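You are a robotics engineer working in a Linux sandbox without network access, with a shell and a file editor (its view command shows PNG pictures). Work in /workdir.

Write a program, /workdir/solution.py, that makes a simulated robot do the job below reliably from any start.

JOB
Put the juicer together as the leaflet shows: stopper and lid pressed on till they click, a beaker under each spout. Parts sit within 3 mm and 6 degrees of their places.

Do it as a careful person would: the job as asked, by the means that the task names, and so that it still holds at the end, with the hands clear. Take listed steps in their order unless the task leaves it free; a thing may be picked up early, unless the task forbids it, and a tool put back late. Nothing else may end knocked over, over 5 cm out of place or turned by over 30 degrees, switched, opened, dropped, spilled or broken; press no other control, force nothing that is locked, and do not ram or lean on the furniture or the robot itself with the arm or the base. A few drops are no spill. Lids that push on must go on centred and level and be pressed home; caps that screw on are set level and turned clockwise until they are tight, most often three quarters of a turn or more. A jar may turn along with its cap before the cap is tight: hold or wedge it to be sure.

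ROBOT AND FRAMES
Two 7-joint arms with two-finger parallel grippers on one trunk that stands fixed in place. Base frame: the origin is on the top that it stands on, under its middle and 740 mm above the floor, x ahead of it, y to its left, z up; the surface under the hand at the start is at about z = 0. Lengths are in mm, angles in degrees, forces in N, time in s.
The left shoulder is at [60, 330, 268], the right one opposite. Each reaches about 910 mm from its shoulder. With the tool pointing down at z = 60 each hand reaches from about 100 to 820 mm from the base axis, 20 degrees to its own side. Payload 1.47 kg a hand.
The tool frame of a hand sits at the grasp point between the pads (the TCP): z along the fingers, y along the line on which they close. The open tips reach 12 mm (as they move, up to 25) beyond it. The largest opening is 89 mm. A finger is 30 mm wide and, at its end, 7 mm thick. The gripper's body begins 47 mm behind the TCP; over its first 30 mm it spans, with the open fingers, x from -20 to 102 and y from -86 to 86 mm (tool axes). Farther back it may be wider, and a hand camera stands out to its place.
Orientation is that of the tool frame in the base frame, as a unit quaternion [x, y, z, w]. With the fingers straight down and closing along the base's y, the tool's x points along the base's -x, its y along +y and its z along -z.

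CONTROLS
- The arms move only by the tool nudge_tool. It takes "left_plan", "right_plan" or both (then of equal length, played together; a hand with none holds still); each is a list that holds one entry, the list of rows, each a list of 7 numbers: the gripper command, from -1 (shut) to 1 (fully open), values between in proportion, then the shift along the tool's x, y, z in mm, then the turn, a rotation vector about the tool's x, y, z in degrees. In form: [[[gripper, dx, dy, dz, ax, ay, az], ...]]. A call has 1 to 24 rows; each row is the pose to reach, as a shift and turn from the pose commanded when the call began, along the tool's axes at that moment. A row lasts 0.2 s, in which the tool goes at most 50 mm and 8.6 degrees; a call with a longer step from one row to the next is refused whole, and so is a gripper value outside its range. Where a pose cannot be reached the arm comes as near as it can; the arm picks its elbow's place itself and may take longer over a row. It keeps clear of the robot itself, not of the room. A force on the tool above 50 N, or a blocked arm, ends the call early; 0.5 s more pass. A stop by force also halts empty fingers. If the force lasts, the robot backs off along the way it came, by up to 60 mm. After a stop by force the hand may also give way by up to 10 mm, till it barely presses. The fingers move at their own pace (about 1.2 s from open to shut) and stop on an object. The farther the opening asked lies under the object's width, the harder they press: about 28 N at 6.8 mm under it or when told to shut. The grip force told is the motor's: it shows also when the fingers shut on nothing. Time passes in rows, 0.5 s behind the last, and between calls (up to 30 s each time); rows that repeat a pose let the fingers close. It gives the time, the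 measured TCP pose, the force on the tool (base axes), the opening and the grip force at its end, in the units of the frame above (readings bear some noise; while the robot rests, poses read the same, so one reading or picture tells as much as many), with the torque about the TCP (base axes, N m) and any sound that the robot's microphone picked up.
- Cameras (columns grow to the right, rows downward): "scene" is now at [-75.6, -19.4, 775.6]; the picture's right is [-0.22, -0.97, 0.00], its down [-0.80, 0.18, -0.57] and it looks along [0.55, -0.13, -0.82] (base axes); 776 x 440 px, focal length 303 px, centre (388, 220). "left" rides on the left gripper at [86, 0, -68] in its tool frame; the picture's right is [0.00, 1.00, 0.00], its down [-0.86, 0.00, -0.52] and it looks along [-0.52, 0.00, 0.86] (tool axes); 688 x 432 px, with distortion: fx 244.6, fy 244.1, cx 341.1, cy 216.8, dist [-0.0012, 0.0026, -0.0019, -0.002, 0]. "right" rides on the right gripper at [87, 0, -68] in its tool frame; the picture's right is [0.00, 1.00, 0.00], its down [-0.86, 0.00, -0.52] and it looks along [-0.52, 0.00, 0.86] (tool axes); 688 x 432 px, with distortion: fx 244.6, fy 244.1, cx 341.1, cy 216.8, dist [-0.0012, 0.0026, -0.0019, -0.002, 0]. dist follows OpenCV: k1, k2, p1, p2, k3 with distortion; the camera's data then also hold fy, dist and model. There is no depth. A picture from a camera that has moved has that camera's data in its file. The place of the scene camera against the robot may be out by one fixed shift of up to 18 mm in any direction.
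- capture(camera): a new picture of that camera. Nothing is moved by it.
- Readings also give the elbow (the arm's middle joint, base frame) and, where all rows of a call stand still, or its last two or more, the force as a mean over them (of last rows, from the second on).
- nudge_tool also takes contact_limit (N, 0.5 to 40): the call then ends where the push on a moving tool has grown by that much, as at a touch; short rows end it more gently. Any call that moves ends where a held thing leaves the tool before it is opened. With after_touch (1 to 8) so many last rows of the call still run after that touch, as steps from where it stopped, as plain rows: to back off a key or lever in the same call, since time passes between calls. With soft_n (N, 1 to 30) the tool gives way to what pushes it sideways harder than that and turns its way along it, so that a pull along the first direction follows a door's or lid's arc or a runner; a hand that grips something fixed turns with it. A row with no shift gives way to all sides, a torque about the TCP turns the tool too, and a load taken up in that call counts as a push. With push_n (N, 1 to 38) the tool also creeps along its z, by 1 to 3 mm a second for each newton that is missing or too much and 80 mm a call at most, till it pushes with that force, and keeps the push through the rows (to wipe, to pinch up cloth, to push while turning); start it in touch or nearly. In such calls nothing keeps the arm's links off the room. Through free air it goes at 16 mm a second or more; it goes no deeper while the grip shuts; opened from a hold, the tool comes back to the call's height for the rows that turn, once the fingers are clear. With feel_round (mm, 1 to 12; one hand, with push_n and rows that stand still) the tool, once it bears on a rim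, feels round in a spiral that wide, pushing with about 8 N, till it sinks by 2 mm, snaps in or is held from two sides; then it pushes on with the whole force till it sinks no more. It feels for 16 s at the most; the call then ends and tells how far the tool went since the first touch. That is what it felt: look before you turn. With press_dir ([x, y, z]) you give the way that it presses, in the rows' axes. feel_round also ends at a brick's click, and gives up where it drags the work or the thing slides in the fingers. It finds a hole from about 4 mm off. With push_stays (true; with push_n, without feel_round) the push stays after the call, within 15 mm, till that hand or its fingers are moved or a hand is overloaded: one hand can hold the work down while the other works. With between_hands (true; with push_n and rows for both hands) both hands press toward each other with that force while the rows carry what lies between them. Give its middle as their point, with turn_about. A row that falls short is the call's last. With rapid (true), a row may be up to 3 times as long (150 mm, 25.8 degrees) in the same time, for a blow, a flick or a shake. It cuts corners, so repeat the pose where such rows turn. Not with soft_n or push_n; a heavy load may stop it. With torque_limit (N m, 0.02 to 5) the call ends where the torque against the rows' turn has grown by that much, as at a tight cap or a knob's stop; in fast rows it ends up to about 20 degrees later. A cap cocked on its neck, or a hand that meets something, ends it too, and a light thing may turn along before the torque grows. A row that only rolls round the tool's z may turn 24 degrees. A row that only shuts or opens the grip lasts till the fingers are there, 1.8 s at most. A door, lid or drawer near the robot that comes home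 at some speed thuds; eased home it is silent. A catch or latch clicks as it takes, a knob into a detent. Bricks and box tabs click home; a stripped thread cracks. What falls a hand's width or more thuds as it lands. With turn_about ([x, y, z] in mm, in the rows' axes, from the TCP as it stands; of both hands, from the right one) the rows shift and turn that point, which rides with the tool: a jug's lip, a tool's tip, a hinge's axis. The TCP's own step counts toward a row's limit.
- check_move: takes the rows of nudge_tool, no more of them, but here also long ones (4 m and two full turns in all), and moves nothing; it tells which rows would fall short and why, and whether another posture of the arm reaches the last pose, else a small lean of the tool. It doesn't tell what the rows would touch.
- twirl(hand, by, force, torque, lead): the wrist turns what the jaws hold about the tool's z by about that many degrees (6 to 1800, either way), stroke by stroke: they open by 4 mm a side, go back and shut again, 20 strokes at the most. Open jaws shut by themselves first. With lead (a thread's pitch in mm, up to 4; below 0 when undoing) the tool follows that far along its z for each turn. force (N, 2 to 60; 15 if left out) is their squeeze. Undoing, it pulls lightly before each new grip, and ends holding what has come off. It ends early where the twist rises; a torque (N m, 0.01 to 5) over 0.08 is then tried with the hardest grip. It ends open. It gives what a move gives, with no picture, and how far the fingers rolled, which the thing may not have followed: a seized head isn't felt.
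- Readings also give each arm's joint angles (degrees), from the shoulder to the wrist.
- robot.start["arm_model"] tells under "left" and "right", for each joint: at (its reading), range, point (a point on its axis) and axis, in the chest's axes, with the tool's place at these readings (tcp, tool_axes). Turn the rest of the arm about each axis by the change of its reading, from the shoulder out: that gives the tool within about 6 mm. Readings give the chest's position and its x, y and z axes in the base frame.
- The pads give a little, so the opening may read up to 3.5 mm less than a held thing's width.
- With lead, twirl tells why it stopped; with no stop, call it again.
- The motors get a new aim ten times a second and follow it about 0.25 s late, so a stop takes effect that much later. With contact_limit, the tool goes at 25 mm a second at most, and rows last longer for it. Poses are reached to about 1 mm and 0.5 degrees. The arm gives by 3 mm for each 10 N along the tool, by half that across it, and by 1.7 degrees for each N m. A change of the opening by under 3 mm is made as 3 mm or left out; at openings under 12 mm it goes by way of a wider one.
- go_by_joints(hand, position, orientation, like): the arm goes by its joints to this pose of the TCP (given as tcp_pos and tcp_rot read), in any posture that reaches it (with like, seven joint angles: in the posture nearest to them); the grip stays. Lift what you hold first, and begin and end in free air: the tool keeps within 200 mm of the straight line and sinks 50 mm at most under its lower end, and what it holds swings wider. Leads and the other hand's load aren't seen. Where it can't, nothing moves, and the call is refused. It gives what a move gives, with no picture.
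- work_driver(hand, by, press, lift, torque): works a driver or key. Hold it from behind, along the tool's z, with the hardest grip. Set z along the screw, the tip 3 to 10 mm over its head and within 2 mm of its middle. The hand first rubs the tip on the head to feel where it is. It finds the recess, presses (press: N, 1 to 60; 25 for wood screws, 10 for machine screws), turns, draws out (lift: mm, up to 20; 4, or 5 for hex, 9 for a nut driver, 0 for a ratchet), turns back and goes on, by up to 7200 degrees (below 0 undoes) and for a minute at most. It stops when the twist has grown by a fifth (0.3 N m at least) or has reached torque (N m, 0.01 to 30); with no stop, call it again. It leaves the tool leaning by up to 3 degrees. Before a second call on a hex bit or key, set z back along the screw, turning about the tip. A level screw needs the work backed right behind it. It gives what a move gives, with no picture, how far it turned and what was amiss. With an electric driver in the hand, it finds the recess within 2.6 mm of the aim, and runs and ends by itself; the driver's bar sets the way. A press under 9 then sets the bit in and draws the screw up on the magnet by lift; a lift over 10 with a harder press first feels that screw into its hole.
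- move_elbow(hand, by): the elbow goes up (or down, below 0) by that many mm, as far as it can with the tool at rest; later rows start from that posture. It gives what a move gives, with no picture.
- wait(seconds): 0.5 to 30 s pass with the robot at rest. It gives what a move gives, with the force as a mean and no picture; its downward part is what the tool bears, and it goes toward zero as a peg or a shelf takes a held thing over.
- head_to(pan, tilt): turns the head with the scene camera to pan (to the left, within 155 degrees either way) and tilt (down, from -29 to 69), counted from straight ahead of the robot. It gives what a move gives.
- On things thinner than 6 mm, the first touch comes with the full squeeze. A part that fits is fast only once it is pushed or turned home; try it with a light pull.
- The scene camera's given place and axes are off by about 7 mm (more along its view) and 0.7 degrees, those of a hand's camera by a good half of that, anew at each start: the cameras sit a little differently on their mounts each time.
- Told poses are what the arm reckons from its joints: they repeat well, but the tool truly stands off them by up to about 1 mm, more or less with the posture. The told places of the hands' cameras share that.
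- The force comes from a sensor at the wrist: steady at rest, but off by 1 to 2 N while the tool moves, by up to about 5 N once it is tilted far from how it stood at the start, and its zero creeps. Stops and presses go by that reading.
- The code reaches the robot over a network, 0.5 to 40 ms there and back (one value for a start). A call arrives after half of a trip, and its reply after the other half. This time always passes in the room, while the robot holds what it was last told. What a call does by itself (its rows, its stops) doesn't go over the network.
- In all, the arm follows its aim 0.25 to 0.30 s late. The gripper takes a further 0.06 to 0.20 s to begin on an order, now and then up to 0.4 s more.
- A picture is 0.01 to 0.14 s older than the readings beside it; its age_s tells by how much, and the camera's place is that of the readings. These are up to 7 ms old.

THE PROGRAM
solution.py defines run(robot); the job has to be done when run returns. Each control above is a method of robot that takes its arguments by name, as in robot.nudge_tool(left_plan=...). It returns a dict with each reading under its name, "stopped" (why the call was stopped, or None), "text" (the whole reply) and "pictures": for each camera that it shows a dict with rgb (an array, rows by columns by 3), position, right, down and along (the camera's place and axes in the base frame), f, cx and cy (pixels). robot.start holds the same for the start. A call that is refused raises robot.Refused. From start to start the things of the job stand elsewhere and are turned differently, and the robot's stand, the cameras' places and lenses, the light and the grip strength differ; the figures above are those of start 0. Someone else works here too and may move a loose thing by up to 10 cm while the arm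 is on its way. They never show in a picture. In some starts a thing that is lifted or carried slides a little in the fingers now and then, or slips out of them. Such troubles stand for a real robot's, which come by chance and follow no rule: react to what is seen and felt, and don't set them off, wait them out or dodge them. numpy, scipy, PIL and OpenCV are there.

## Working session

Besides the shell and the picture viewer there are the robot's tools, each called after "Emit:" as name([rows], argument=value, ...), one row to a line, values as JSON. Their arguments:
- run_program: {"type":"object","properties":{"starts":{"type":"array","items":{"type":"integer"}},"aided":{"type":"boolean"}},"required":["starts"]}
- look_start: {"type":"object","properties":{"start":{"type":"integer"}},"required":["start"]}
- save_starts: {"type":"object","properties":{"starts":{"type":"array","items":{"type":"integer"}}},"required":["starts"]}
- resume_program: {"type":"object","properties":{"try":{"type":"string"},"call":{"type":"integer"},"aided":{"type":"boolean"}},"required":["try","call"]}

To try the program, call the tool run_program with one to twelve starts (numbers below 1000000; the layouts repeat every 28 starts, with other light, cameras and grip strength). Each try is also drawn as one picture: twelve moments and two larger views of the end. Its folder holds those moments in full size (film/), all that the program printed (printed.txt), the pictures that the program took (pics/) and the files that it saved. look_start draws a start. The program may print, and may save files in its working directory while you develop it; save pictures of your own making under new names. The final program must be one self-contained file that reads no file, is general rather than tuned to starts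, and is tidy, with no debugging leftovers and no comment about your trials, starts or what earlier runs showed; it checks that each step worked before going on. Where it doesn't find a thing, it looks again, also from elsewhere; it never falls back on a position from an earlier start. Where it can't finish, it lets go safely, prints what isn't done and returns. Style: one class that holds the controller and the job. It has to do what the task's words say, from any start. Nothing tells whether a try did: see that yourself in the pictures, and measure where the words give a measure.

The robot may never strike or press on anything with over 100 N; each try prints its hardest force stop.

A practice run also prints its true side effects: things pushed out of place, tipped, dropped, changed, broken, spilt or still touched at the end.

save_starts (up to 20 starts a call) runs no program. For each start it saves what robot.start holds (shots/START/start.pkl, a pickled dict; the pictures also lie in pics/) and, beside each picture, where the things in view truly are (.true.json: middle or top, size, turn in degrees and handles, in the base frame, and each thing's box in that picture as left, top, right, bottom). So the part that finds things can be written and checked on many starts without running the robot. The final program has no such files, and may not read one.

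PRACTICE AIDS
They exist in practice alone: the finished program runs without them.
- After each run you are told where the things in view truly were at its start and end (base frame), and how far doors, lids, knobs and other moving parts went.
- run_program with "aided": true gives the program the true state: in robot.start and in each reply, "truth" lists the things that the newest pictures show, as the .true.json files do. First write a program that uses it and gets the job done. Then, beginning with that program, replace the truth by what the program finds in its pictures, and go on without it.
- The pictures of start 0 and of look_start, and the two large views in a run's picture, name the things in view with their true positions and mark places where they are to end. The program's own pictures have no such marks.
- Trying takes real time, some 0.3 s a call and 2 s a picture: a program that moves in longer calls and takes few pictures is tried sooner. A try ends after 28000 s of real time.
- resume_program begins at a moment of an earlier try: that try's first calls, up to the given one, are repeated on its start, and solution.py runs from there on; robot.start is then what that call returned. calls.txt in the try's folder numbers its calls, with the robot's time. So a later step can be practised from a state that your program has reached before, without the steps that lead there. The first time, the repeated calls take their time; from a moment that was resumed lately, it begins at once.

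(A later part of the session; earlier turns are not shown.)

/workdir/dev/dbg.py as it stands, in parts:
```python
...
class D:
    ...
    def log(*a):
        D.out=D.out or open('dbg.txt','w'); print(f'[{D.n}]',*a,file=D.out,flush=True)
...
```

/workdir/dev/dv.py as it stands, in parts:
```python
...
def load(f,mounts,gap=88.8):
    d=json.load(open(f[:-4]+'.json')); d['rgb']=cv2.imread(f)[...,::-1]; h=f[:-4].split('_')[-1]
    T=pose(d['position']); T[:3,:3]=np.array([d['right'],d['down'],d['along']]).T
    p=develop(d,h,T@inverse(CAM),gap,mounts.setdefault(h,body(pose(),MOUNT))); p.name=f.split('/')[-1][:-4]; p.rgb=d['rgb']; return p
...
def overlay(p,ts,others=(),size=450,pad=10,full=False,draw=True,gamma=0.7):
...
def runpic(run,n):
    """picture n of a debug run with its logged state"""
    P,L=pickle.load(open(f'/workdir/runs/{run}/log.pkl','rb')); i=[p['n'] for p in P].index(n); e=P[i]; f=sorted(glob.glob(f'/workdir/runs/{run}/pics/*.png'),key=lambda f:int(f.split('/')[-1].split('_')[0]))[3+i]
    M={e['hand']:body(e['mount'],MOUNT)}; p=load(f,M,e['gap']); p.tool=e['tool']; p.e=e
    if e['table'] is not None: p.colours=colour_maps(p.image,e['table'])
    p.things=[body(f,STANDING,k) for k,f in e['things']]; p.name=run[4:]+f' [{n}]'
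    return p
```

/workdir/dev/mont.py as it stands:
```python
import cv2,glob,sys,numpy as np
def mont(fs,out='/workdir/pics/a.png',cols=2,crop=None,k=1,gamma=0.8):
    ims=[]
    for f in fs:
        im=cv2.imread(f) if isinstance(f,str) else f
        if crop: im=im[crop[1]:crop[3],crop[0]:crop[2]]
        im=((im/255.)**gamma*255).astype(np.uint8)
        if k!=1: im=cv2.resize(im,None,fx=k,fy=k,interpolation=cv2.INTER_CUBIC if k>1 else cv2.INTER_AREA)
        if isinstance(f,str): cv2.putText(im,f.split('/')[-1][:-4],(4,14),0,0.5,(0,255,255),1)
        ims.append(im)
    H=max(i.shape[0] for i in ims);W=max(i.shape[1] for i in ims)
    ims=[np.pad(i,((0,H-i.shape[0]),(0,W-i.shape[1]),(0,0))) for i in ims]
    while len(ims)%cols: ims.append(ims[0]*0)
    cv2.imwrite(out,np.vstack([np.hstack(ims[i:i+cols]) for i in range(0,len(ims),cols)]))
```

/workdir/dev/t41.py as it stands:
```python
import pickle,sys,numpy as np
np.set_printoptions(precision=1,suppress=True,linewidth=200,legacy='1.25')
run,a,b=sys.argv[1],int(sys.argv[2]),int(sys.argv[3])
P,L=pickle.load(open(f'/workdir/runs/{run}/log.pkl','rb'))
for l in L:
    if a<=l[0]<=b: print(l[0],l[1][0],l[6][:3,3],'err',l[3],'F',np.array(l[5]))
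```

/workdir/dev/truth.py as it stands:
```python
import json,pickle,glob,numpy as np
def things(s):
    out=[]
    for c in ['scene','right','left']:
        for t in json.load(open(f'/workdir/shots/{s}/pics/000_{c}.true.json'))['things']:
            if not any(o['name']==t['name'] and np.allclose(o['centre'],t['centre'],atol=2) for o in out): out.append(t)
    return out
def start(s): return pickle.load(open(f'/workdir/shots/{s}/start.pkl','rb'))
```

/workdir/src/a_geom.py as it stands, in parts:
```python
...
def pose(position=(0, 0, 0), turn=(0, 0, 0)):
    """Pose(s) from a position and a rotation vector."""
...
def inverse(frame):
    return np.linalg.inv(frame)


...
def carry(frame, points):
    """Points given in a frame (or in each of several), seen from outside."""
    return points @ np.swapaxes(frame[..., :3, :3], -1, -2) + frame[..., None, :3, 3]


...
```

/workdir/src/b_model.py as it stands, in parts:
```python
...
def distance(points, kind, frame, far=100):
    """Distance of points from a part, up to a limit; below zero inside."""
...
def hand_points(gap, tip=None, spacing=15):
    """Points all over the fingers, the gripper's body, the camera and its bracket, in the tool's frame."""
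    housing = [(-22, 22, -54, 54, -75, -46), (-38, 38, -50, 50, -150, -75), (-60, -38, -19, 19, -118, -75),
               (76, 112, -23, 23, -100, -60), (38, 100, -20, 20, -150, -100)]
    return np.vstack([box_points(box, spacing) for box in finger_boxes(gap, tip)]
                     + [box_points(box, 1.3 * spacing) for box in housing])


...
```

```bash
cd /workdir && cat src/a_geom.py src/b_model.py
```

```text
"""Puts the juicer together as its leaflet shows.

The hand cameras find the parts by their colours and outlines. Every part is looked at again before it is
taken, in the hand, and in its seat. Grasps are chosen by reach and by the room round the hand.
Lengths are in mm, angles in degrees, and poses are 4 x 4 matrices in the base frame.
"""
from contextlib import suppress
from functools import lru_cache
from itertools import product
from types import SimpleNamespace as Record

import cv2
import numpy as np
from scipy import linalg, ndimage
from scipy.spatial.transform import Rotation


# ---------------------------------------------------------------- poses

def pose(position=(0, 0, 0), turn=(0, 0, 0)):
    """Pose(s) from a position and a rotation vector."""
    position, turn = np.broadcast_arrays(np.asarray(position, float), np.asarray(turn, float))
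    result = np.zeros(position.shape[:-1] + (4, 4))
    result[..., :3, :3] = Rotation.from_rotvec(turn.reshape(-1, 3), degrees=True).as_matrix().reshape(
        turn.shape + (3,))
    result[..., :3, 3] = position
    result[..., 3, 3] = 1
    return result


def upright(x=0, y=0, z=0, yaw=0):
    x, y, z, yaw = np.broadcast_arrays(x, y, z, yaw)
    return pose(np.stack([x, y, z], -1), np.stack([0 * yaw, 0 * yaw, yaw], -1))


def raised(frame, height):
    return upright(z=height) @ frame


def inverse(frame):
    return np.linalg.inv(frame)


def twist(frame):
    """Position and rotation vector of a pose, as six numbers."""
    return np.r_[frame[:3, 3], Rotation.from_matrix(frame[:3, :3]).as_rotvec(degrees=True)]


def carry(frame, points):
    """Points given in a frame (or in each of several), seen from outside."""
    return points @ np.swapaxes(frame[..., :3, :3], -1, -2) + frame[..., None, :3, 3]


def level_axes(frame, point):
    """The base's axes at a point, seen from a frame."""
    return inverse(frame) @ pose(point)


def yaw_of(frame):
    return np.degrees(np.arctan2(frame[..., 1, 0], frame[..., 0, 0]))


def tilt_of(frame):
    return np.degrees(np.arccos(np.clip(frame[2, 2], -1, 1)))


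def wrap(angle, period=360):
    return (angle + period / 2) % period - period / 2


def norm(vectors):
    return np.linalg.norm(vectors, axis=-1)


def in_lots(items, size):
    return [items[start:start + size] for start in range(0, len(items), size)]


def circle(radius, z, x=0, y=0, count=36):
    angle = np.linspace(0, 2 * np.pi, count, endpoint=False)
    return np.c_[x + radius * np.cos(angle), y + radius * np.sin(angle), np.full(count, z)]


def corners(box):
    return np.array([[x, y, z] for x in box[0:2] for y in box[2:4] for z in box[4:6]], float)


# ---------------------------------------------------------------- the parts

def shape(lathes, boxes=(), spots=(), flanks=(), lines=()):
    """A part as turned profiles (x, y, [(radius, height), ...]), boxes, and spots of colour when it stands or lies."""
    walls = [(x, y, *a, *b) for x, y, profile in lathes for a, b in zip(profile, profile[1:])]
    rings = [(x, y, *point) for x, y, profile in lathes for point in dict.fromkeys(profile) if point[0]]
    lines = list(lines) + [(c[i], c[i | bit]) for c in map(corners, boxes)
                           for i in range(8) for bit in (1, 2, 4) if not i & bit]
    return Record(walls=walls, rings=rings, lines=lines, boxes=list(boxes), spots=spots, flanks=flanks or spots)


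def streak(start, end, count):
    return np.linspace(start, end, count)


# A part's frame stands under its axis. The tower of the base, the key of the bowl and the tab of the lid
# lie along +y, the juice spout along +x and the wipers of the cage along x.
SHAPES = {
    'base': shape([(0, 0, [(73, 0), (74, 82), (65.5, 118), (65.5, 126), (61.5, 126), (58.6, 118), (0, 118)]),
                   (0, 0, [(6.6, 118), (6.6, 148), (0, 148)])],
                  [(-17, 17, 66, 87.7, 118, 198), (-15, 15, 74, 86, 20, 118)],
                  [('red', circle(35, 119, count=16)), ('dark', streak((-12, 83, 199), (12, 83, 199), 8))]),
    'bowl': shape([(0, 0, [(8.3, 4), (54.4, 4), (56.4, 62), (59.5, 62), (57.8, 0)]),
                   (87, 0, [(10.5, 27), (10.5, 40.2), (7.8, 40.2), (7.8, 27)])],
                  [(-4.5, 4.5, 59.4, 75.3, 8, 54.7), (-105, -59.4, -15, 15, 9, 31)],
                  [('dark', streak((-70, 0, 32), (-100, 0, 32), 6)), ('dark', streak((0, 65, 55), (0, 71, 55), 3)),
                   ('dark', streak((66, 0, 28), (102, 0, 28), 6)), ('glass', circle(30, 5, count=12))]),
    'stopper': shape([(0, 0, [(0, 0), (6, 0), (6.5, 10), (10.9, 10), (10.8, 25.5), (0, 25.5)])],
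                     spots=[('orange', circle(6, 26, count=8)), ('orange', circle(11.2, 18, count=8))]),
    'cage': shape([(0, 0, [(53.4, 55), (53.6, 71), (50.3, 71), (49.3, 55)]),
                   (0, 0, [(51.5, 0), (53, 8.7), (46.9, 8.7), (46.7, 0)])],
                  spots=[('white', circle(52, 71.1, count=24))]
                  + [('orange', streak((x, 0, 14), (x, 0, 50), 12)) for x in (-50, 50)],
                  lines=[carry(upright(yaw=yaw), np.array([(50, y, 12), (50, y, 52)]))
                         for yaw in range(0, 360, 60) for y in (-3.5, 3.5)]),
    'strainer': shape([(0, 0, [(31.2, 0), (47.6, 65.8), (47.7, 85), (43.8, 85), (44, 65.8), (29.3, 0)])],
                      spots=[('brown', circle(45.7, 85.1))]),
    'auger': shape([(0, 0, [(0, 0), (23.4, 0), (36, 52), (8.9, 72), (9, 96.5), (0, 98)])],
                   spots=[('dark', circle(24, 62, count=16))]),
    'lid': shape([(0, 0, [(64.5, 0), (60.1, 52.6), (0, 52.6)]),
                  (0, -28, [(23.1, 52.6), (23.2, 115), (20.7, 115)])],
                 [(-4.5, 4.5, 64, 75.6, 4, 22)],
                 [('red', streak((0, 67, 22.1), (0, 73, 22.1), 4)), ('glass', circle(45, 53, count=12))]),
    'pusher': shape([(0, 0, [(0, 0), (18.1, 0), (19.4, 60), (24.8, 60), (24.5, 77.3), (0, 77.3)])],
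                    spots=[('dark', circle(r, z, count=12)) for r, z in ((20, 78), (25, 68), (19.5, 25))]),
    'beaker': shape([(0, 0, [(0, 0), (25.6, 0), (28.6, 100), (25.8, 100), (23, 4), (0, 4)])],
                    spots=[('white', circle(27.2, 100.1))], flanks=[('white', circle(29, z)) for z in (30, 70)]),
    'holder': shape([], [(-22.5, 22.5, -22.5, 22.5, 0, 16)], [('white', circle(16, 16.1, count=12))]),
    'leaflet': shape([], [(0, 1, -210, 210, 0, 301)]),
}

# The outline of the wide open fingers in the tool's frame, by which a hand camera is set true.
SHAPES['fingers'] = shape([], lines=[np.multiply(line, (1, side, 1)) for side in (-1, 1) for line in (
    [(-14.5, 44.5, 8), (-14.5, 44.5, -23)], [(-12, 44.5, 10.2), (12, 44.5, 10.2)], [(15, 52, 10), (15, 52, -3)],
    [(15, 52.8, -7), (15, 52.8, -26)], [(-15, 48, -28.4), (-15, 51, -28.4)])])

# The circle by which a part is first spotted: its height and radius, and a colour and the radius it shows at.
MARKS = {
    'base': (126, 65, 'red', 35), 'bowl': (4, 54.4, 'glass', 30), 'stopper': (25.5, 10.8, 'orange', 6),
    'cage': (71, 52, 'white', 52), 'strainer': (85, 45.7, 'brown', 45.7), 'auger': (52, 36, 'dark', 24),
    'lid': (52.6, 60, 'glass', 45), 'pusher': (77.3, 24.5, 'dark', 16), 'beaker': (100, 27.2, 'white', 27.2),
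    'holder': (16, 24, 'white', 16),
}

# What a hand has to keep clear of: tubes (x, y, inner and outer radius, z from, to) and boxes.
SOLIDS = {
    'base': ([(0, 0, 0, 74, 0, 92), (0, 0, 0, 71, 92, 108), (0, 0, 0, 67, 108, 126), (0, 0, 0, 7, 126, 148)],
             [(-17, 17, 66, 88, 20, 198), (-25, 25, -86, -66, 20, 66)]),
    'bowl': ([(0, 0, 55.5, 59.5, 0, 62), (0, 0, 0, 58, 0, 4), (87, 0, 0, 10.5, 27, 40)],
             [(-4.5, 4.5, 59, 75.5, 8, 55), (-105, -59, -15, 15, 9, 31), (59, 107, -9.5, 9.5, 8.5, 27.5)]),
    'stopper': ([(0, 0, 0, 11, 0, 26)], []),
    'cage': ([(0, 0, 49.5, 53.6, 0, 71)], []),
    'strainer': ([(0, 0, 43.8, 47.7, 50, 85), (0, 0, 0, 43, 28, 50), (0, 0, 0, 37, 0, 28)], []),
    'auger': ([(0, 0, 0, 9, 70, 98), (0, 0, 0, 24, 60, 70), (0, 0, 0, 37, 0, 60)], []),
    'lid': ([(0, -28, 0, 23.2, 52, 115), (0, 0, 0, 63, 0, 52.6)], [(-4.5, 4.5, 60, 76, 0, 22)]),
    'pusher': ([(0, 0, 0, 25, 60, 78), (0, 0, 0, 19.5, 0, 60)], []),
    'beaker': ([(0, 0, 25.6, 28.6, 0, 100)], []),
    'holder': ([], [(-22.5, 22.5, -22.5, 22.5, 0, 16)]),
    'leaflet': ([], [(-4, 170, -212, 212, -3, 305)]),
    'column': ([(0, 0, 0, 64, 0, 20), (0, 0, 0, 50, 20, 210)], []),
    'post': ([(0, 0, 0, 47, 0, 105), (0, 0, 0, 26, 105, 800)], []),
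}


def hold(height, depth, gaps, leans, radius=0, y=0):
    """A way to hold a part: across it, or by a pinch at some radius, with the hand leaning either way from its axis.

    The gaps are the width between the pads and the openings to come and to leave with.
    """
    return Record(at=(0, y, height), depth=depth, width=gaps[0], come=gaps[1], leave=gaps[2],
                  leans=sorted({side * lean for lean in leans for side in (-1, 1)}), radii=sorted({-radius, radius}))


# How a part is taken.
GRIPS = {
    'bowl': hold(52, 20, (5.5, 24, 17), (0, 15), radius=56.7),
    'stopper': hold(19, 13, (21.5, 40, 31), (0, 15, 30, 45)),
    'cage': hold(63, 16, (6, 22, 16), (0, 10), radius=50.7),
    'strainer': hold(77, 16, (6, 22, 16), (0, 8), radius=44.4),
    'auger': hold(88, 19, (18, 38, 30), (0, 15, 30, 45, 65, 85)),
    'lid': hold(100, 30, (47, 68, 60), (0, 15, 30, 45, 65), y=-28),
    'pusher': hold(69, 26, (49, 68, 62), (0, 15, 30, 45, 65)),
    'beaker': hold(87, 26, (56, 74, 68), (0, 15, 30, 45, 60, 75)),
}

# And how when it has fallen over.
FALLEN_GRIPS = {
    'stopper': [hold(17, 0, (21.5, 42, 34), (60,)), hold(22, 8, (21.5, 42, 31), (75, 90, 105)),
                hold(9.5, 12, (21.5, 42, 34), (150,))],
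    'cage': [hold(63, 16, (7.5, 26, 20), (0, 15, 30, 45), radius=50.7),
             hold(6, 14, (8, 26, 20), (150, 165, 180), radius=49.5)],
    'strainer': [hold(77, 16, (7.5, 26, 20), (0, 15, 30, 45), radius=44.4),
                 hold(6, 20, (71, 89, 85), range(60, 166, 15))],
    'auger': [hold(88, 19, (18, 38, 30), range(30, 106, 15)), hold(45, 20, (72, 89, 85), range(45, 136, 15))],
    'pusher': [hold(69, 22, (49, 68, 62), range(30, 106, 15)), hold(30, 20, (38, 60, 52), range(60, 151, 15))],
    'beaker': [hold(80, 26, (56, 76, 68), range(30, 91, 15)), hold(40, 26, (54, 76, 68), range(45, 151, 15))],
}

# How a part that has fallen over can lie: two points (radius, height) of its outline that touch the table.
LYING = {
    'stopper': [((10.9, 10), (10.8, 25.5)), ((10.8, 25.5), (0, 25.5))],
    'cage': [((53, 9), (53.6, 71))],
    'strainer': [((31.2, 0), (47.6, 65.8)), ((47.7, 85), (0, 85))],
    'auger': [((23.4, 0), (37, 50)), ((37, 50), (9, 96))],
    'pusher': [((18.1, 0), (24.8, 60)), ((24.5, 77.3), (0, 77.3))],
    'beaker': [((25.6, 0), (28.6, 100))],
}

# How a thing is pushed: the opening, the force at which the hand gives up, and how far the hand gives way.
# A round thing is pushed with the corners of both finger tips, so far behind its axis and so high.
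PUSHES = {'beaker': Record(opening=28, force=6, lag=0, behind=26.2, height=50),
          'base': Record(opening=28, force=36, lag=10, behind=75.4, height=55),
          'holder': Record(opening=0, force=15, lag=0)}
PUSH_LEANS = np.array([-50, -40, -30, -20, -10, -3, 3, 12, 25, 40, 55, 70])
SHOVE = 44                                      # how far a thing may be pushed out of the way

# The leaflet's steps: the part, what it sits on and where, and from how high above that it goes down.
STEPS = (
    ('bowl', 'base', (0, 0, 118), 97), ('stopper', 'bowl', (87, 0, 30), 45), ('cage', 'bowl', (0, 0, 5), 80),
    ('strainer', 'bowl', (0, 0, 5.3), 92), ('auger', 'base', (0, 0, 123), 105), ('lid', 'bowl', (0, 0, 57.5), 63),
    ('pusher', 'lid', (0, -28, 54.5), 78), ('beaker', 'base', (112.7, 0, 0), 90),
    ('beaker', 'base', (-112.7, 0, 0), 90),
)
LEANING = pose((0, 0, 4), (0, 30, 0))           # a leaflet's sheet, from the middle of its lower edge
MIDDLE = (340, 0)                               # where both hands reach well
PICK_RISE = 90                                  # from how high a hand comes down on a part
TRIES = ((0, 0), (0, 0), (1.5, 0), (-1.5, 0), (0, 1.5), (0, -1.5))      # shifts to try if a part does not go in
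SHOWS = 0.42                                    # the fit from which a part counts as seen
SURVEY = ((450, 90, -90), (450, 380, -90), (450, 690, -90), (330, 720, 90), (330, 400, 90), (330, 60, 90))
SNAP_TRAVEL = {'stopper': 3, 'lid': 3}          # how far above home a part may rest before it clicks
LET_DOWN = {'cage': 4, 'strainer': 4, 'pusher': 8}      # and how far it is let go, as the fingers get no lower
LAID_DOWN = {'stopper': 8}                      # the same where it is laid on its side

# The map of the table: its cells, and the height taken for what cannot be seen past.
GROUND = np.s_[-150:800:10, -1250:1000:10]
CLUTTER_TOP = 280

# After what turn about its axis a part looks the same again; the others are round.
PERIOD = {'base': 360, 'bowl': 360, 'lid': 360, 'cage': 180, 'holder': 90}

# Limits of log brightness, log red over green and log blue over green, all against the table's.
COLOURS = {
    'table': ((-0.9, 0.35), (-0.05, 0.045), (-0.07, 0.04)),
    'white': ((-0.45, 1), (0.025, 0.2), (0.035, 0.2)),
    'glass': ((-0.9, -0.25), (-0.03, 0.11), (0.055, 0.22)),
    'dark': ((-4, -0.75), (-0.04, 0.3), (-0.06, 0.3)),
    'red': ((-4, -0.6), (0.42, 3), (-0.2, 0.3)),
    'orange': ((-1.4, 0.1), (0.36, 1.2), (-3, -0.22)),
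    'brown': ((-1.7, -0.35), (0.13, 0.54), (-0.7, -0.06)),
}

# How far off a pose may be: three shifts and three turns.
JITTER = (0.4, 0.4, 0.4, 0.06, 0.06, 0.06)      # a told camera pose, from picture to picture
MOUNT = (5, 5, 5, 0.4, 0.4, 0.4)                # a camera on its mount
FINGERS = (0.2, 0.2, 0.4, 0.1, 0.1, 0.1)        # the open fingers in the tool's frame
STANDING = (10, 10, 0.01, 0.01, 0.01, 10)       # a part on the table
KNOWN = (1, 1, 0.01, 0.01, 0.01, 0.5)           # a part that was measured before
BUILT = (1, 1, 0.01, 0.01, 0.01, 0.12)          # the juicer, measured many times
RIDING = (0.6, 0.6, 0.01, 0.01, 0.01, 0.6)      # one of its parts against the others
SEATED = (2, 2, 2, 1.5, 1.5, 3)                 # a part that was just let go
GRIPPED = (0.8, 0.5, 0.8, 0.7, 0.8, 1)          # a part in the fingers, about the middle of the grip
SLID = (4, 0.6, 4, 1.5, 5, 4)                   # the same after it has slid
SWUNG = (6, 0.6, 6, 2, 25, 8)                   # and after it has swung round
MOVED = (45, 45, 0.01, 0.01, 0.01, 15)          # the juicer after someone has moved it
ASKEW = (8, 8, 10, 10, 10, 10)                  # a part that fell onto its seat

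HANDS = {'right': -1, 'left': 1}                # and the side that each is on
OTHER = {'right': 'left', 'left': 'right'}
HEADINGS = np.arange(0, 360, 15)
WIDE = 89                                       # the largest opening
CAMERA = np.array([[86, 0, -68]])               # in the tool's frame
WRIST = 247                                     # behind the TCP
JOINT_MARGINS = np.array([5, 5, 5, 4, 20, 6, 22])
JOINT_LEVERS = np.array([10, 10, 6, 8, 5, 6, 2.5])      # mm of the hand's way for each degree
LINK_RADII = np.array([56] * 2 + [54] * 3 + [68] + [52] * 2 + [44] * 3 + [52] + [50, 45, 42])
SWINGING, LOWER_ARM = np.s_[3:], np.s_[5:]      # which of those may meet things, and the robot itself
ROOMY = 12                                      # with less room than this, a hand feels its way
SLACKS = (0, 2, 3.5)                            # by how much distances may be cut in a tight spot
UNFIT = 100                                     # the cost of what cannot be done

# How a part is pressed home with the finger tips: the opening, the height of its top and the hand's headings.
PRESSES = {'stopper': (0, 25.5, HEADINGS), 'lid': (54, 52.6, np.array([-100, -90, -80, 80, 90, 100]))}


@lru_cache(maxsize=None)
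def part_points(kind):
    """Points round the outside of a part."""
    tubes, boxes = SOLIDS[kind]
    return np.vstack([circle(outer, z, x, y, 16) for x, y, _, outer, z0, z1 in tubes for z in np.linspace(z0, z1, 3)]
                     + [corners(box) for box in boxes])


def middle(kind, frame):
    """The point half way up a part's axis."""
    return frame[..., :3, 3] + frame[..., :3, 2] * part_points(kind)[:, 2].max() / 2


def on_table(kind, frame):
    return middle(kind, frame)[2] < 100


def has_fallen(thing):
    return thing.kind in LYING and tilt_of(thing.pose) > 20 and on_table(thing.kind, thing.pose)


def grips_for(part):
    return FALLEN_GRIPS[part.kind] if has_fallen(part) else [GRIPS[part.kind]]


def beaker_places(base):
    return base @ pose([offset for kind, _, offset, _ in STEPS if kind == 'beaker'])


def lying_poses(kind):
    """The poses in which a part can lie on the table with its middle over the origin."""
    for (r0, z0), (r1, z1) in LYING.get(kind, ()):
        frame = pose(turn=(0, np.degrees(np.arctan2(z1 - z0, r1 - r0)), 0))
        yield upright(-middle(kind, frame)[0], 0, -frame[2, :3] @ (r0, 0, z0)) @ frame


def distance(points, kind, frame, far=100):
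    """Distance of points from a part, up to a limit; below zero inside."""
    tubes, boxes = SOLIDS[kind]
    local = (points - frame[:3, 3]) @ frame[:3, :3]
    near = ((local > part_points(kind).min(0) - far) & (local < part_points(kind).max(0) + far)).all(-1)
    x, y, z = local[near].T.astype(np.float32)
    gaps = [[np.maximum(np.hypot(x - cx, y - cy) - outer, inner - np.hypot(x - cx, y - cy) if inner else -99),
             np.maximum(z0 - z, z - z1)] for cx, cy, inner, outer, z0, z1 in tubes]
    gaps += [[np.maximum(low - v, v - high) for v, low, high in zip((x, y, z), box[::2], box[1::2])] for box in boxes]
    result = np.full(near.shape, float(far))
    result[near] = np.min([np.sqrt(sum(np.maximum(g, 0) ** 2 for g in gap)) + np.minimum(np.max(gap, 0), 0)
                           for gap in gaps], 0)
    return result


# ---------------------------------------------------------------- the hand

def tip_reach(gap):
    """How far the finger tips stand beyond the TCP."""
    return 55 * np.sqrt(1 - ((gap / 2 - 9) / 55) ** 2) - 30


def finger_boxes(gap, tip=None):
    half, tip = gap / 2, tip or tip_reach(gap)
    right = [(half, half + 8, tip - 17, tip), (half, half + 10, tip - 40, tip - 17),
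             (half, half + 26, tip - 62, tip - 40), (half, half + 44, tip - 85, tip - 62)]
    return [(-15, 15, *sorted((side * a, side * b)), z0, z1) for a, b, z0, z1 in right for side in (-1, 1)]


def box_points(box, spacing):
    """Points all over a box's faces."""
    axes = [np.linspace(low, high, int(np.ceil((high - low) / spacing)) + 1) for low, high in zip(box[::2], box[1::2])]
    points = np.stack(np.meshgrid(*axes), -1).reshape(-1, 3)
    return points[((points == box[::2]) | (points == box[1::2])).any(1)]


def hand_points(gap, tip=None, spacing=15):
    """Points all over the fingers, the gripper's body, the camera and its bracket, in the tool's frame."""
    housing = [(-22, 22, -54, 54, -75, -46), (-38, 38, -50, 50, -150, -75), (-60, -38, -19, 19, -118, -75),
               (76, 112, -23, 23, -100, -60), (38, 100, -20, 20, -150, -100)]
    return np.vstack([box_points(box, spacing) for box in finger_boxes(gap, tip)]
                     + [box_points(box, 1.3 * spacing) for box in housing])


def tool_pose(position, heading, lean=0):
    """The tool pointing down with its camera looking along a heading; a lean above zero lifts the camera."""
    lean = np.multiply.outer(lean, (0, 1, 0))
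    return pose(position) @ upright(yaw=heading) @ pose(turn=lean) @ pose(turn=(0, 180, 0))


def grasps(part):
    """A part's grasps, by lean and radius and then by heading.

    Each has the tool and the grip's middle in the part's frame, and a cost. The lid's tab should be in view.
    """
    grip = part.grip
    lean, radius, heading = (table.ravel() for table in np.meshgrid(grip.leans, grip.radii, HEADINGS, indexing='ij'))
    pinches = pose(grip.at) @ upright(yaw=heading) @ upright(y=radius)
    tools = pinches @ tool_pose((0, 0, 0), 0, lean) @ upright(z=grip.depth / 2 - tip_reach(grip.width))
    if grip is GRIPS['stopper']:
        tools = raised(tools, 5 * (abs(lean) > 40)) @ upright(z=-2 * (abs(lean) > 40))
    costs = (wrap(lean, 180) / 30) ** 2 * (grip is GRIPS[part.kind] or len(grip.radii) > 1)
    costs += 2.5 * (1 + np.sin(np.radians(heading))) * (part.kind == 'lid')
    return Record(tools=tools, pinches=pinches, leans=lean, costs=costs)


def ways_out(tools, pinches, depth, rise):
    """Ways from grips to where the hand hovers, each as six shifts of which the fourth is clear of the place.

    They begin along the part's axis, back along the tool, and to either side.
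    """
    lift = np.array([0, 0, 6.0])
    clear = lift + np.stack([pinches[:, :3, 2] * (depth + 12), tools[:, :3, 2] * -45,
                             pinches[:, :3, 0] * 55, pinches[:, :3, 0] * -55])
    hover = np.maximum(clear + lift, [-np.inf, -np.inf, rise])
    return np.stack([0 * clear, 0 * clear + lift, (lift + clear) / 2, clear, (clear + hover) / 2, hover], 2)


def pushes(kind, end, headings, lengths):
    """Pushes of a round thing along headings, each with all leans: its poses before and after, and the tool's after."""
    push, frames = PUSHES[kind], upright(*end[:2, 3], 0, headings)[:, None]
    starts = frames @ upright(x=-np.reshape(lengths, (-1, 1))) @ inverse(frames) @ end
    side = np.sign(PUSH_LEANS)
    tools = (frames @ upright(-push.behind, 0, push.height) @ tool_pose((0, 0, 0), 90 + 90 * side, PUSH_LEANS)
             @ upright(-12 * side, 0, 3 - tip_reach(push.opening)))
    return np.repeat(starts[:, 0], len(side), 0), np.tile(end, (tools[..., 0, 0].size, 1, 1)), np.vstack(tools)


# ---------------------------------------------------------------- the arms

def read_arm(start, hand):
    model = start['arm_model'][hand]
    chest = pose(start['chest position'])
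    chest[:3, :3] = np.transpose(start['chest axes'])
    tool = pose(model['tcp'])
    tool[:3, :3] = Rotation.from_matrix(np.transpose(model['tool_axes'])).as_matrix()
    axes = np.array(model['axis']) @ chest[:3, :3].T
    arm = Record(at=np.array(model['at']), limits=np.array(model['range']), tool=chest @ tool,
                 points=carry(chest, np.array(model['point'])), axes=axes / norm(axes)[:, None])
    arm.foot = upright(*arm.points[0, :2])
    arm.parking = tool_pose((250, HANDS[hand] * 740, 420), HANDS[hand] * 150)
    arm.waiting = link_spheres(arm, solve(arm, arm.parking[None])[0])[0]
    return arm


def forward(arm, joints):
    """For rows of joint angles: the tool's pose, and a point and the axis of each joint."""
    frame, points, axes = np.tile(np.eye(4), (len(joints), 1, 1)), [], []
    for point, axis, angle in zip(arm.points, arm.axes, (joints - arm.at).T):
        points.append(carry(frame, point[None])[:, 0])
        axes.append(frame[:, :3, :3] @ axis)
        frame = frame @ pose(point, angle[:, None] * axis) @ pose(-point)
    return frame @ arm.tool, np.stack(points, 1), np.stack(axes, 1)


def solve(arm, targets):
    """Joint angles that reach tool poses with the elbow straight up, and by how much they miss."""
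    wrist = targets[:, :3, 3] - WRIST * targets[:, :3, 2] - arm.points[0]
    bearing = np.degrees(np.arctan2(wrist[:, 1], wrist[:, 0]))
    heading = np.degrees(np.arctan2(targets[:, 1, 1], targets[:, 0, 1])) - 90
    joints = np.tile([0, 0, 0, 100, 0, 80, 0.], (len(targets), 1))
    sense = np.sign(arm.axes[0, 2])
    joints[:, 0], joints[:, 6] = sense * bearing, wrap(sense * (bearing - heading) + 180)
    free = [0, 1, 3, 4, 5, 6]
    for _ in range(16):
        tool, points, axes = forward(arm, joints)
        turn = Rotation.from_matrix(targets[:, :3, :3] @ np.swapaxes(tool[:, :3, :3], 1, 2)).as_rotvec()
        error = np.c_[targets[:, :3, 3] - tool[:, :3, 3], 200 * turn]
        effect = np.concatenate([np.cross(axes, tool[:, None, :3, 3] - points), 200 * axes], 2)[:, free]
        step = np.degrees(np.linalg.solve(effect @ np.swapaxes(effect, 1, 2) + 100 * np.eye(6),
                                          effect @ error[..., None])[..., 0])
        joints[:, free] += step / np.maximum(1, abs(step).max(1) / 25)[:, None]
    joints[:, 6] = wrap(joints[:, 6])
    return joints, norm(error)


def strain(arm, joints, miss):
    """A cost for postures that are stretched, out of reach or near a joint's end."""
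    room = np.minimum(joints - arm.limits[:, 0], arm.limits[:, 1] - joints) - JOINT_MARGINS
    stretch = np.maximum(1 - joints[:, 3] / 70, 0)
    return UNFIT * ((miss > 1) | (room < 0).any(1)) + 3 * (np.maximum(1 - room / 15, 0) ** 2).sum(1) + 6 * stretch


def postures_round(arm, tool):
    """Joint angles that put the tool above and beside a pose, drawn into the arm's reach or, the last, well in."""
    shifts = np.vstack([np.outer([50, 110, 180, 260], (0, 0, 1)), circle(60, 30, count=6), circle(110, 140, count=6),
                        np.outer([430, 500] - tool[2, 3], (0, 0, 1))])
    tools = pose(shifts) @ tool
    wrist = tools[:, :3, 3] - WRIST * tools[:, :3, 2] - arm.points[0]
    out, most = norm(wrist[:, :2]), np.sqrt(np.maximum(680 ** 2 - wrist[:, 2] ** 2, 9e4))
    most[-2:] = 380
    tools[:, :2, 3] += wrist[:, :2] * (np.clip(out, 260, most) / out - 1)[:, None]
    joints, miss = solve(arm, tools)
    within = ((joints > arm.limits[:, 0] + 2) & (joints < arm.limits[:, 1] - 2)).all(1)
    return joints[within & (miss < 1) & (tools[:, 2, 3] < 520)]


def link_spheres(arm, joints):
    """Centres of the spheres, of LINK_RADII, that stand for an arm from shoulder to flange."""
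    tool, points, axes = forward(arm, joints)
    shoulder, upper, elbow, wrist = points[:, 1], points[:, 2], points[:, 3], points[:, 4]
    centres = [shoulder + side * axes[:, 1] for side in (-40, 40)]
    centres += [shoulder + share * (upper - shoulder) for share in (0.3, 0.55, 0.8)] + [elbow]
    forearm = axes[:, 4] * np.sign((arm.points[4] - arm.points[3]) @ arm.axes[4])
    centres += [wrist - back * forearm for back in (300, 240, 180, 120, 60, 0)]
    centres += [tool[:, :3, 3] - back * tool[:, :3, 2] for back in (WRIST, 205, 165)]
    return np.stack(centres, 1)
```

```bash
cd /workdir && python3 dev/t41.py 025_start203 354 382; python3 dev/t41.py 025_start203 456 466; ls runs/025_start203/pics | sed -n 1,200p | tr '\n' ' ' | cut -c1-1800; cat dev/dv.py
```

```text
356 r [ 272.2 -288.8  138.9] err [-0.5 -0.6 -0.1 -0.1 -0.   0. ] F [ 0.6 -0.1 -0.4]
357 r [ 272.5 -288.4   58.4] err [-0.2 -0.2 -0.6 -0.1 -0.   0. ] F [ 0.4 -0.1 -0.3]
358 r [ 211.8 -323.4   58.7] err [-0.6  0.  -0.3 -0.1 -0.   0. ] F [ 0.5 -0.1 -0.2]
359 r [ 210.4 -324.9   58.8] err [ 0.5 -0.  -0.2 -0.1 -0.   0. ] F [ 0.8  0.1 -0.2]
360 r [ 272.8 -287.7   59.1] err [ 0.1  0.5  0.1 -0.1 -0.   0. ] F [ 0.5 -0.2 -0.3]
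361 r [ 272.7 -287.9  139. ] err [ 0.   0.3  0.  -0.  -0.3 -0. ] F [ 0.6 -0.3 -0.3]
362 r [ 272.5 -288.   138.8] err [-0.2  0.2 -0.2 -0.1 -0.   0. ] F [ 0.5 -0.2 -0.5]
363 r [ 319.7 -338.2  390.9] err [-0.3  0.   0.9 -0.2 -0.3  0.1] F [ 0.3 -0.4 -0.1]
364 r [ 215.6 -336.6  360.2] err [ 0.1  0.2  0.2 -0.2 -0.1  0.1] F [ 0.1 -0.3  0. ]
367 r [ 319.9 -346.5  390.1] err [ 0.1  0.1  0.6 -0.   0.1 -0. ] F [-0.1 -0.4  0. ]
368 r [ 215.7 -362.6  360.2] err [ 0.2  0.1  0.2  0.2 -0.  -0.2] F [ 0.2 -0.4  0.1]
371 r [ 315.7 -369.3  390.1] err [-1.  -0.4  0.4 -0.  -0.1 -0. ] F [-0.1 -0.2  0.1]
372 r [ 272.9 -288.2  138.9] err [ 0.2  0.  -0.1 -0.3 -0.1 -0.2] F [ 0.4 -0.3 -0.2]
375 r [ 272.8 -288.2  138.9] err [ 0.1  0.  -0.1 -0.3 -0.1 -0.2] F [ 0.3 -0.3 -0.3]
376 r [ 272.6 -288.3   59. ] err [-0.1 -0.1  0.  -0.3  0.  -0.2] F [ 0.5 -0.3 -0.2]
377 r [ 212.5 -324.1   58.8] err [ 0.1 -0.3 -0.2 -0.1 -0.1 -0.2] F [ 0.5 -0.3 -0.5]
379 r [ 272.4 -287.4   58.2] err [-0.3  0.8 -0.8  0.1  0.1  0. ] F [ 0.5 -0.1 -0.3]
380 r [ 272.  -287.8  138.1] err [-0.7  0.4 -0.9  0.2  0.   0. ] F [ 0.6  0.  -0.4]
381 r [ 271.9 -288.   137.9] err [-0.8  0.2 -1.1  0.2  0.   0. ] F [ 0.5  0.  -0.4]
382 r [ 320.6 -337.7  389.1] err [ 0.6  0.3 -0.9 -0.2 -0.   0.3] F [ 0.1 -0.3 -0.1]
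456 l [ 279.9 -233.8  266.7] err [ 0.8  0.5  0.5 -0.  -0.1 -0.1] F [0.4 0.  0.2]
457 l [ 224.5 -329.2  126.2] err [ 0.4  0.3  0.  -0.  -0.1 -0.1] F [ 0.2 -0.1 -0.1]
460 l [ 224.7 -329.1  125.9] err [ 0.6  0.4 -0.3 -0.  -0.1 -0.1] F [ 0.3 -0.2  0. ]
461 l [ 224.3 -329.4   46.4] err [ 0.2  0.1  0.2 -0.   0.  -0.1] F [ 0.6 -0.1  0. ]
463 l [ 222.7 -329.7   45.9] err [-1.4 -0.2 -0.3 -0.2  0.4 -0.6] F [0.  0.1 0. ]
464 l [ 223.7 -329.1  125.9] err [-0.4  0.4 -0.3 -0.2  0.3 -0.4] F [-0.2  0.1 -0.2]
465 l [ 223.8 -329.3  126.2] err [-0.3  0.2  0.  -0.2  0.3 -0.4] F [-0.1  0.1 -0.1]
466 l [ 279.1 -233.7  266.1] err [ 0.3  0.3 -0.1  0.  -0.3  0.2] F [ 0.3  0.2 -0.2]
000_left.json 000_left.png 000_right.json 000_right.png 000_scene.json 000_scene.png 006_right.json 006_right.png 009_right.json 009_right.png 011_right.json 011_right.png 014_right.json 014_right.png 016_right.json 016_right.png 018_right.json 018_right.png 025_left.json 025_left.png 028_left.json 028_left.png 030_left.json 030_left.png 033_left.json 033_left.png 035_left.json 035_left.png 037_left.json 037_left.png 047_right.json 047_right.png 048_right.json 048_right.png 063_right.json 063_right.png 065_right.json 065_right.png 067_right.json 067_right.png 070_right.json 070_right.png 072_right.json 072_right.png 074_right.json 074_right.png 081_left.json 081_left.png 083_left.json 083_left.png 085_left.json 085_left.png 088_left.json 088_left.png 090_left.json 090_left.png 092_left.json 092_left.png 098_right.json 098_right.png 102_right.json 102_right.png 107_right.json 107_right.png 111_right.json 111_right.png 116_right.json 116_right.png 118_right.json 118_right.png 129_right.json 129_right.png 133_right.json 133_right.png 137_right.json 137_right.png 142_right.json 142_right.png 146_right.json 146_right.png 151_right.json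 151_right.png 153_right.json 153_right.png 177_right.json 177_right.png 180_right.json 180_right.png 185_right.json 185_right.png 189_right.json 189_right.png 194_right.json 194_right.png 203_right.json 203_right.png 207_right.json 207_right.png 210_right.json 210_right.png 215_right.json 215_right.png 219_right.json 219_right.png 224_right.json 224_right.png 226_right.json 226_right.png 235_right.json 235_right.png 240_right.json 240_right.png 243_right.json 243_right.png 248_right.json 248_right.png 252_right.json 252_right.png 258_right.json 258_right.png 268_right.json 268_right.png 272_right.json 272_right.png 275_right.json 275_right.png
import sys,json,glob,os,time,pickle
sys.path.insert(0,'/workdir/dev')
for _f in sorted(glob.glob('/workdir/src/[a-e]_*.py')): exec(compile(open(_f).read(),_f,'exec'),globals())
from mont import mont
import truth as TR
np.set_printoptions(precision=2,suppress=True,linewidth=160)
NAMES={'juicer base':'base','juicer bowl':'bowl','wiper cage':'cage','strainer':'strainer','auger':'auger','pusher':'pusher','beaker':'beaker','spout stopper':'stopper','juicer lid':'lid'}
OFF={'base':(0,5.4),'bowl':(1,8),'lid':(0,5.5)}
def true_things(L):
    out=[]
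    for t in (TR.things(L) if isinstance(L,int) else L):
        k=NAMES.get(t['name'])
        if k: out.append(body(upright(t['centre'][0],t['centre'][1],t['foot_top_z'][0],t['yaw'])@upright(*(-np.array(OFF.get(k,(0,0))))),STANDING,k))
    return out
CAM=np.eye(4); CAM[:3,:3]=Rotation.from_matrix(np.array([[0,1,0],[-0.857,0,-0.515],[-0.515,0,0.857]]).T).as_matrix(); CAM[:3,3]=[86.5,0,-68]; CAM=CAM@pose([0.04,-0.25,0.67],[-0.15,0,0])
def load(f,mounts,gap=88.8):
    d=json.load(open(f[:-4]+'.json')); d['rgb']=cv2.imread(f)[...,::-1]; h=f[:-4].split('_')[-1]
    T=pose(d['position']); T[:3,:3]=np.array([d['right'],d['down'],d['along']]).T
    p=develop(d,h,T@inverse(CAM),gap,mounts.setdefault(h,body(pose(),MOUNT))); p.name=f.split('/')[-1][:-4]; p.rgb=d['rgb']; return p
def colourise(ps):
    for h in {p.hand for p in ps}:
        t=table_colour([p for p in ps if p.hand==h])
        for p in ps:
            if p.hand==h: p.colours=colour_maps(p.image,t); p.table=t
def overlay(p,ts,others=(),size=450,pad=10,full=False,draw=True,gamma=0.7):
    uv=np.vstack([trace(p,t.pose,*edges_in_sight(p,t,list(ts)+list(others)))[0] for t in ts])
    if full or len(uv)<3: lo=np.zeros(2,int); hi=np.array(p.image.shape[1::-1])
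    else: lo=np.maximum(uv.min(0)-pad,0).astype(int); hi=np.minimum(uv.max(0)+pad,p.image.shape[1::-1]).astype(int)
    k=size/max(hi-lo)
    im=cv2.resize(p.rgb[lo[1]:hi[1],lo[0]:hi[0],::-1],None,fx=k,fy=k,interpolation=cv2.INTER_CUBIC)
    im=((im/255.)**gamma*255).astype(np.uint8)
    if draw:
        for q in uv: cv2.circle(im,tuple((((q-lo+0.5)*k-0.5)*16).astype(int)),14,(255,255,0),-1,cv2.LINE_AA,4)
    cv2.putText(im,p.name,(2,12),0,0.45,(0,255,255),1)
    return im
def runpic(run,n):
    """picture n of a debug run with its logged state"""
    P,L=pickle.load(open(f'/workdir/runs/{run}/log.pkl','rb')); i=[p['n'] for p in P].index(n); e=P[i]; f=sorted(glob.glob(f'/workdir/runs/{run}/pics/*.png'),key=lambda f:int(f.split('/')[-1].split('_')[0]))[3+i]
    M={e['hand']:body(e['mount'],MOUNT)}; p=load(f,M,e['gap']); p.tool=e['tool']; p.e=e
    if e['table'] is not None: p.colours=colour_maps(p.image,e['table'])
    p.things=[body(f,STANDING,k) for k,f in e['things']]; p.name=run[4:]+f' [{n}]'
    return p
```

```bash
cd /workdir/dev && cat > t60.py <<'E'
from dv import *
run='025_start203'
P,L=pickle.load(open(f'/workdir/runs/{run}/log.pkl','rb'))
for n,pn,go in ((377,374,(-10.3,-6,0)),(461,459,(0,0,0))):
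    l=next(l for l in L if l[0]==n); T=l[6]
    p=runpic(run,pn)
    print(n,T.round(2),l[4])
    for s in np.linspace(0,1,3):
        pts=carry(pose(np.array(go)*s)@T,hand_points(28,spacing=5))
        print([(t.kind,round(float(distance(pts,t.kind,t.pose).min()),1),carry(inverse(T),pts[[distance(pts,t.kind,t.pose).argmin()]])[0].round()) for t in p.things if t.kind in('base','bowl','stopper','lid','beaker')])
ims=[]
for n in (374,369,459,450):
    p=runpic(run,n); ims.append(overlay(p,[t for t in p.things if t.kind in('base','bowl','beaker')],size=688,full=True))
mont(ims,2) if False else cv2.imwrite('/workdir/pics/a.png',np.vstack([np.hstack(ims[:2]),np.hstack(ims[2:])]))
E
python3 t60.py
```

```text
377 [[   0.66    0.5    -0.56  212.5 ]
 [   0.38   -0.87   -0.32 -324.1 ]
 [  -0.64    0.     -0.77   58.8 ]
 [   0.      0.      0.      1.  ]] [ 15.1  -6.8   0.5 159.5 -10.3  66.7  -7. ]
[('base', 15.9, array([-15.,  58., -37.])), ('bowl', 34.3, array([-22.,  54., -46.])), ('stopper', 54.0, array([-60.,  19., -75.])), ('lid', 50.0, array([-38.,  50., -81.])), ('beaker', -0.3, array([-15., -14.,  25.])), ('beaker', 100.0, array([-15., -22.,   8.]))]
[('base', 11.6, array([-20.,  58., -33.])), ('bowl', 30.0, array([-27.,  54., -42.])), ('stopper', 48.1, array([-65.,  19., -71.])), ('lid', 46.0, array([-43.,  50., -84.])), ('beaker', -1.4, array([-20.,  18.,  29.])), ('beaker', 100.0, array([-20., -22.,  12.]))]
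[('base', 7.9, array([-24.,  58., -30.])), ('bowl', 26.0, array([-31.,  54., -38.])), ('stopper', 42.2, array([-69.,  19., -67.])), ('lid', 42.2, array([-47.,  50., -80.])), ('beaker', -1.4, array([-19.,  14.,  24.])), ('beaker', 100.0, array([-24., -22.,  15.]))]
461 [[  -0.32   -0.36   -0.88  224.3 ]
 [  -0.12    0.93   -0.34 -329.4 ]
 [   0.94   -0.     -0.34   46.4 ]
 [   0.      0.      0.      1.  ]] [  56.9   74.8   -0.6   48.5   67.4   88.9 -125.2]
[('base', 9.5, array([ 10., -58., -37.])), ('bowl', 50.6, array([112., -23., -60.])), ('stopper', 73.6, array([112., -23., -60.])), ('lid', 47.2, array([112., -23., -60.])), ('beaker', 10.9, array([ 15., -14.,  25.])), ('beaker', 100.0, array([-15., -22.,   8.]))]
[('base', 9.5, array([ 10., -58., -37.])), ('bowl', 50.6, array([112., -23., -60.])), ('stopper', 73.6, array([112., -23., -60.])), ('lid', 47.2, array([112., -23., -60.])), ('beaker', 10.9, array([ 15., -14.,  25.])), ('beaker', 100.0, array([-15., -22.,   8.]))]
[('base', 9.5, array([ 10., -58., -37.])), ('bowl', 50.6, array([112., -23., -60.])), ('stopper', 73.6, array([112., -23., -60.])), ('lid', 47.2, array([112., -23., -60.])), ('beaker', 10.9, array([ 15., -14.,  25.])), ('beaker', 100.0, array([-15., -22.,   8.]))]
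```

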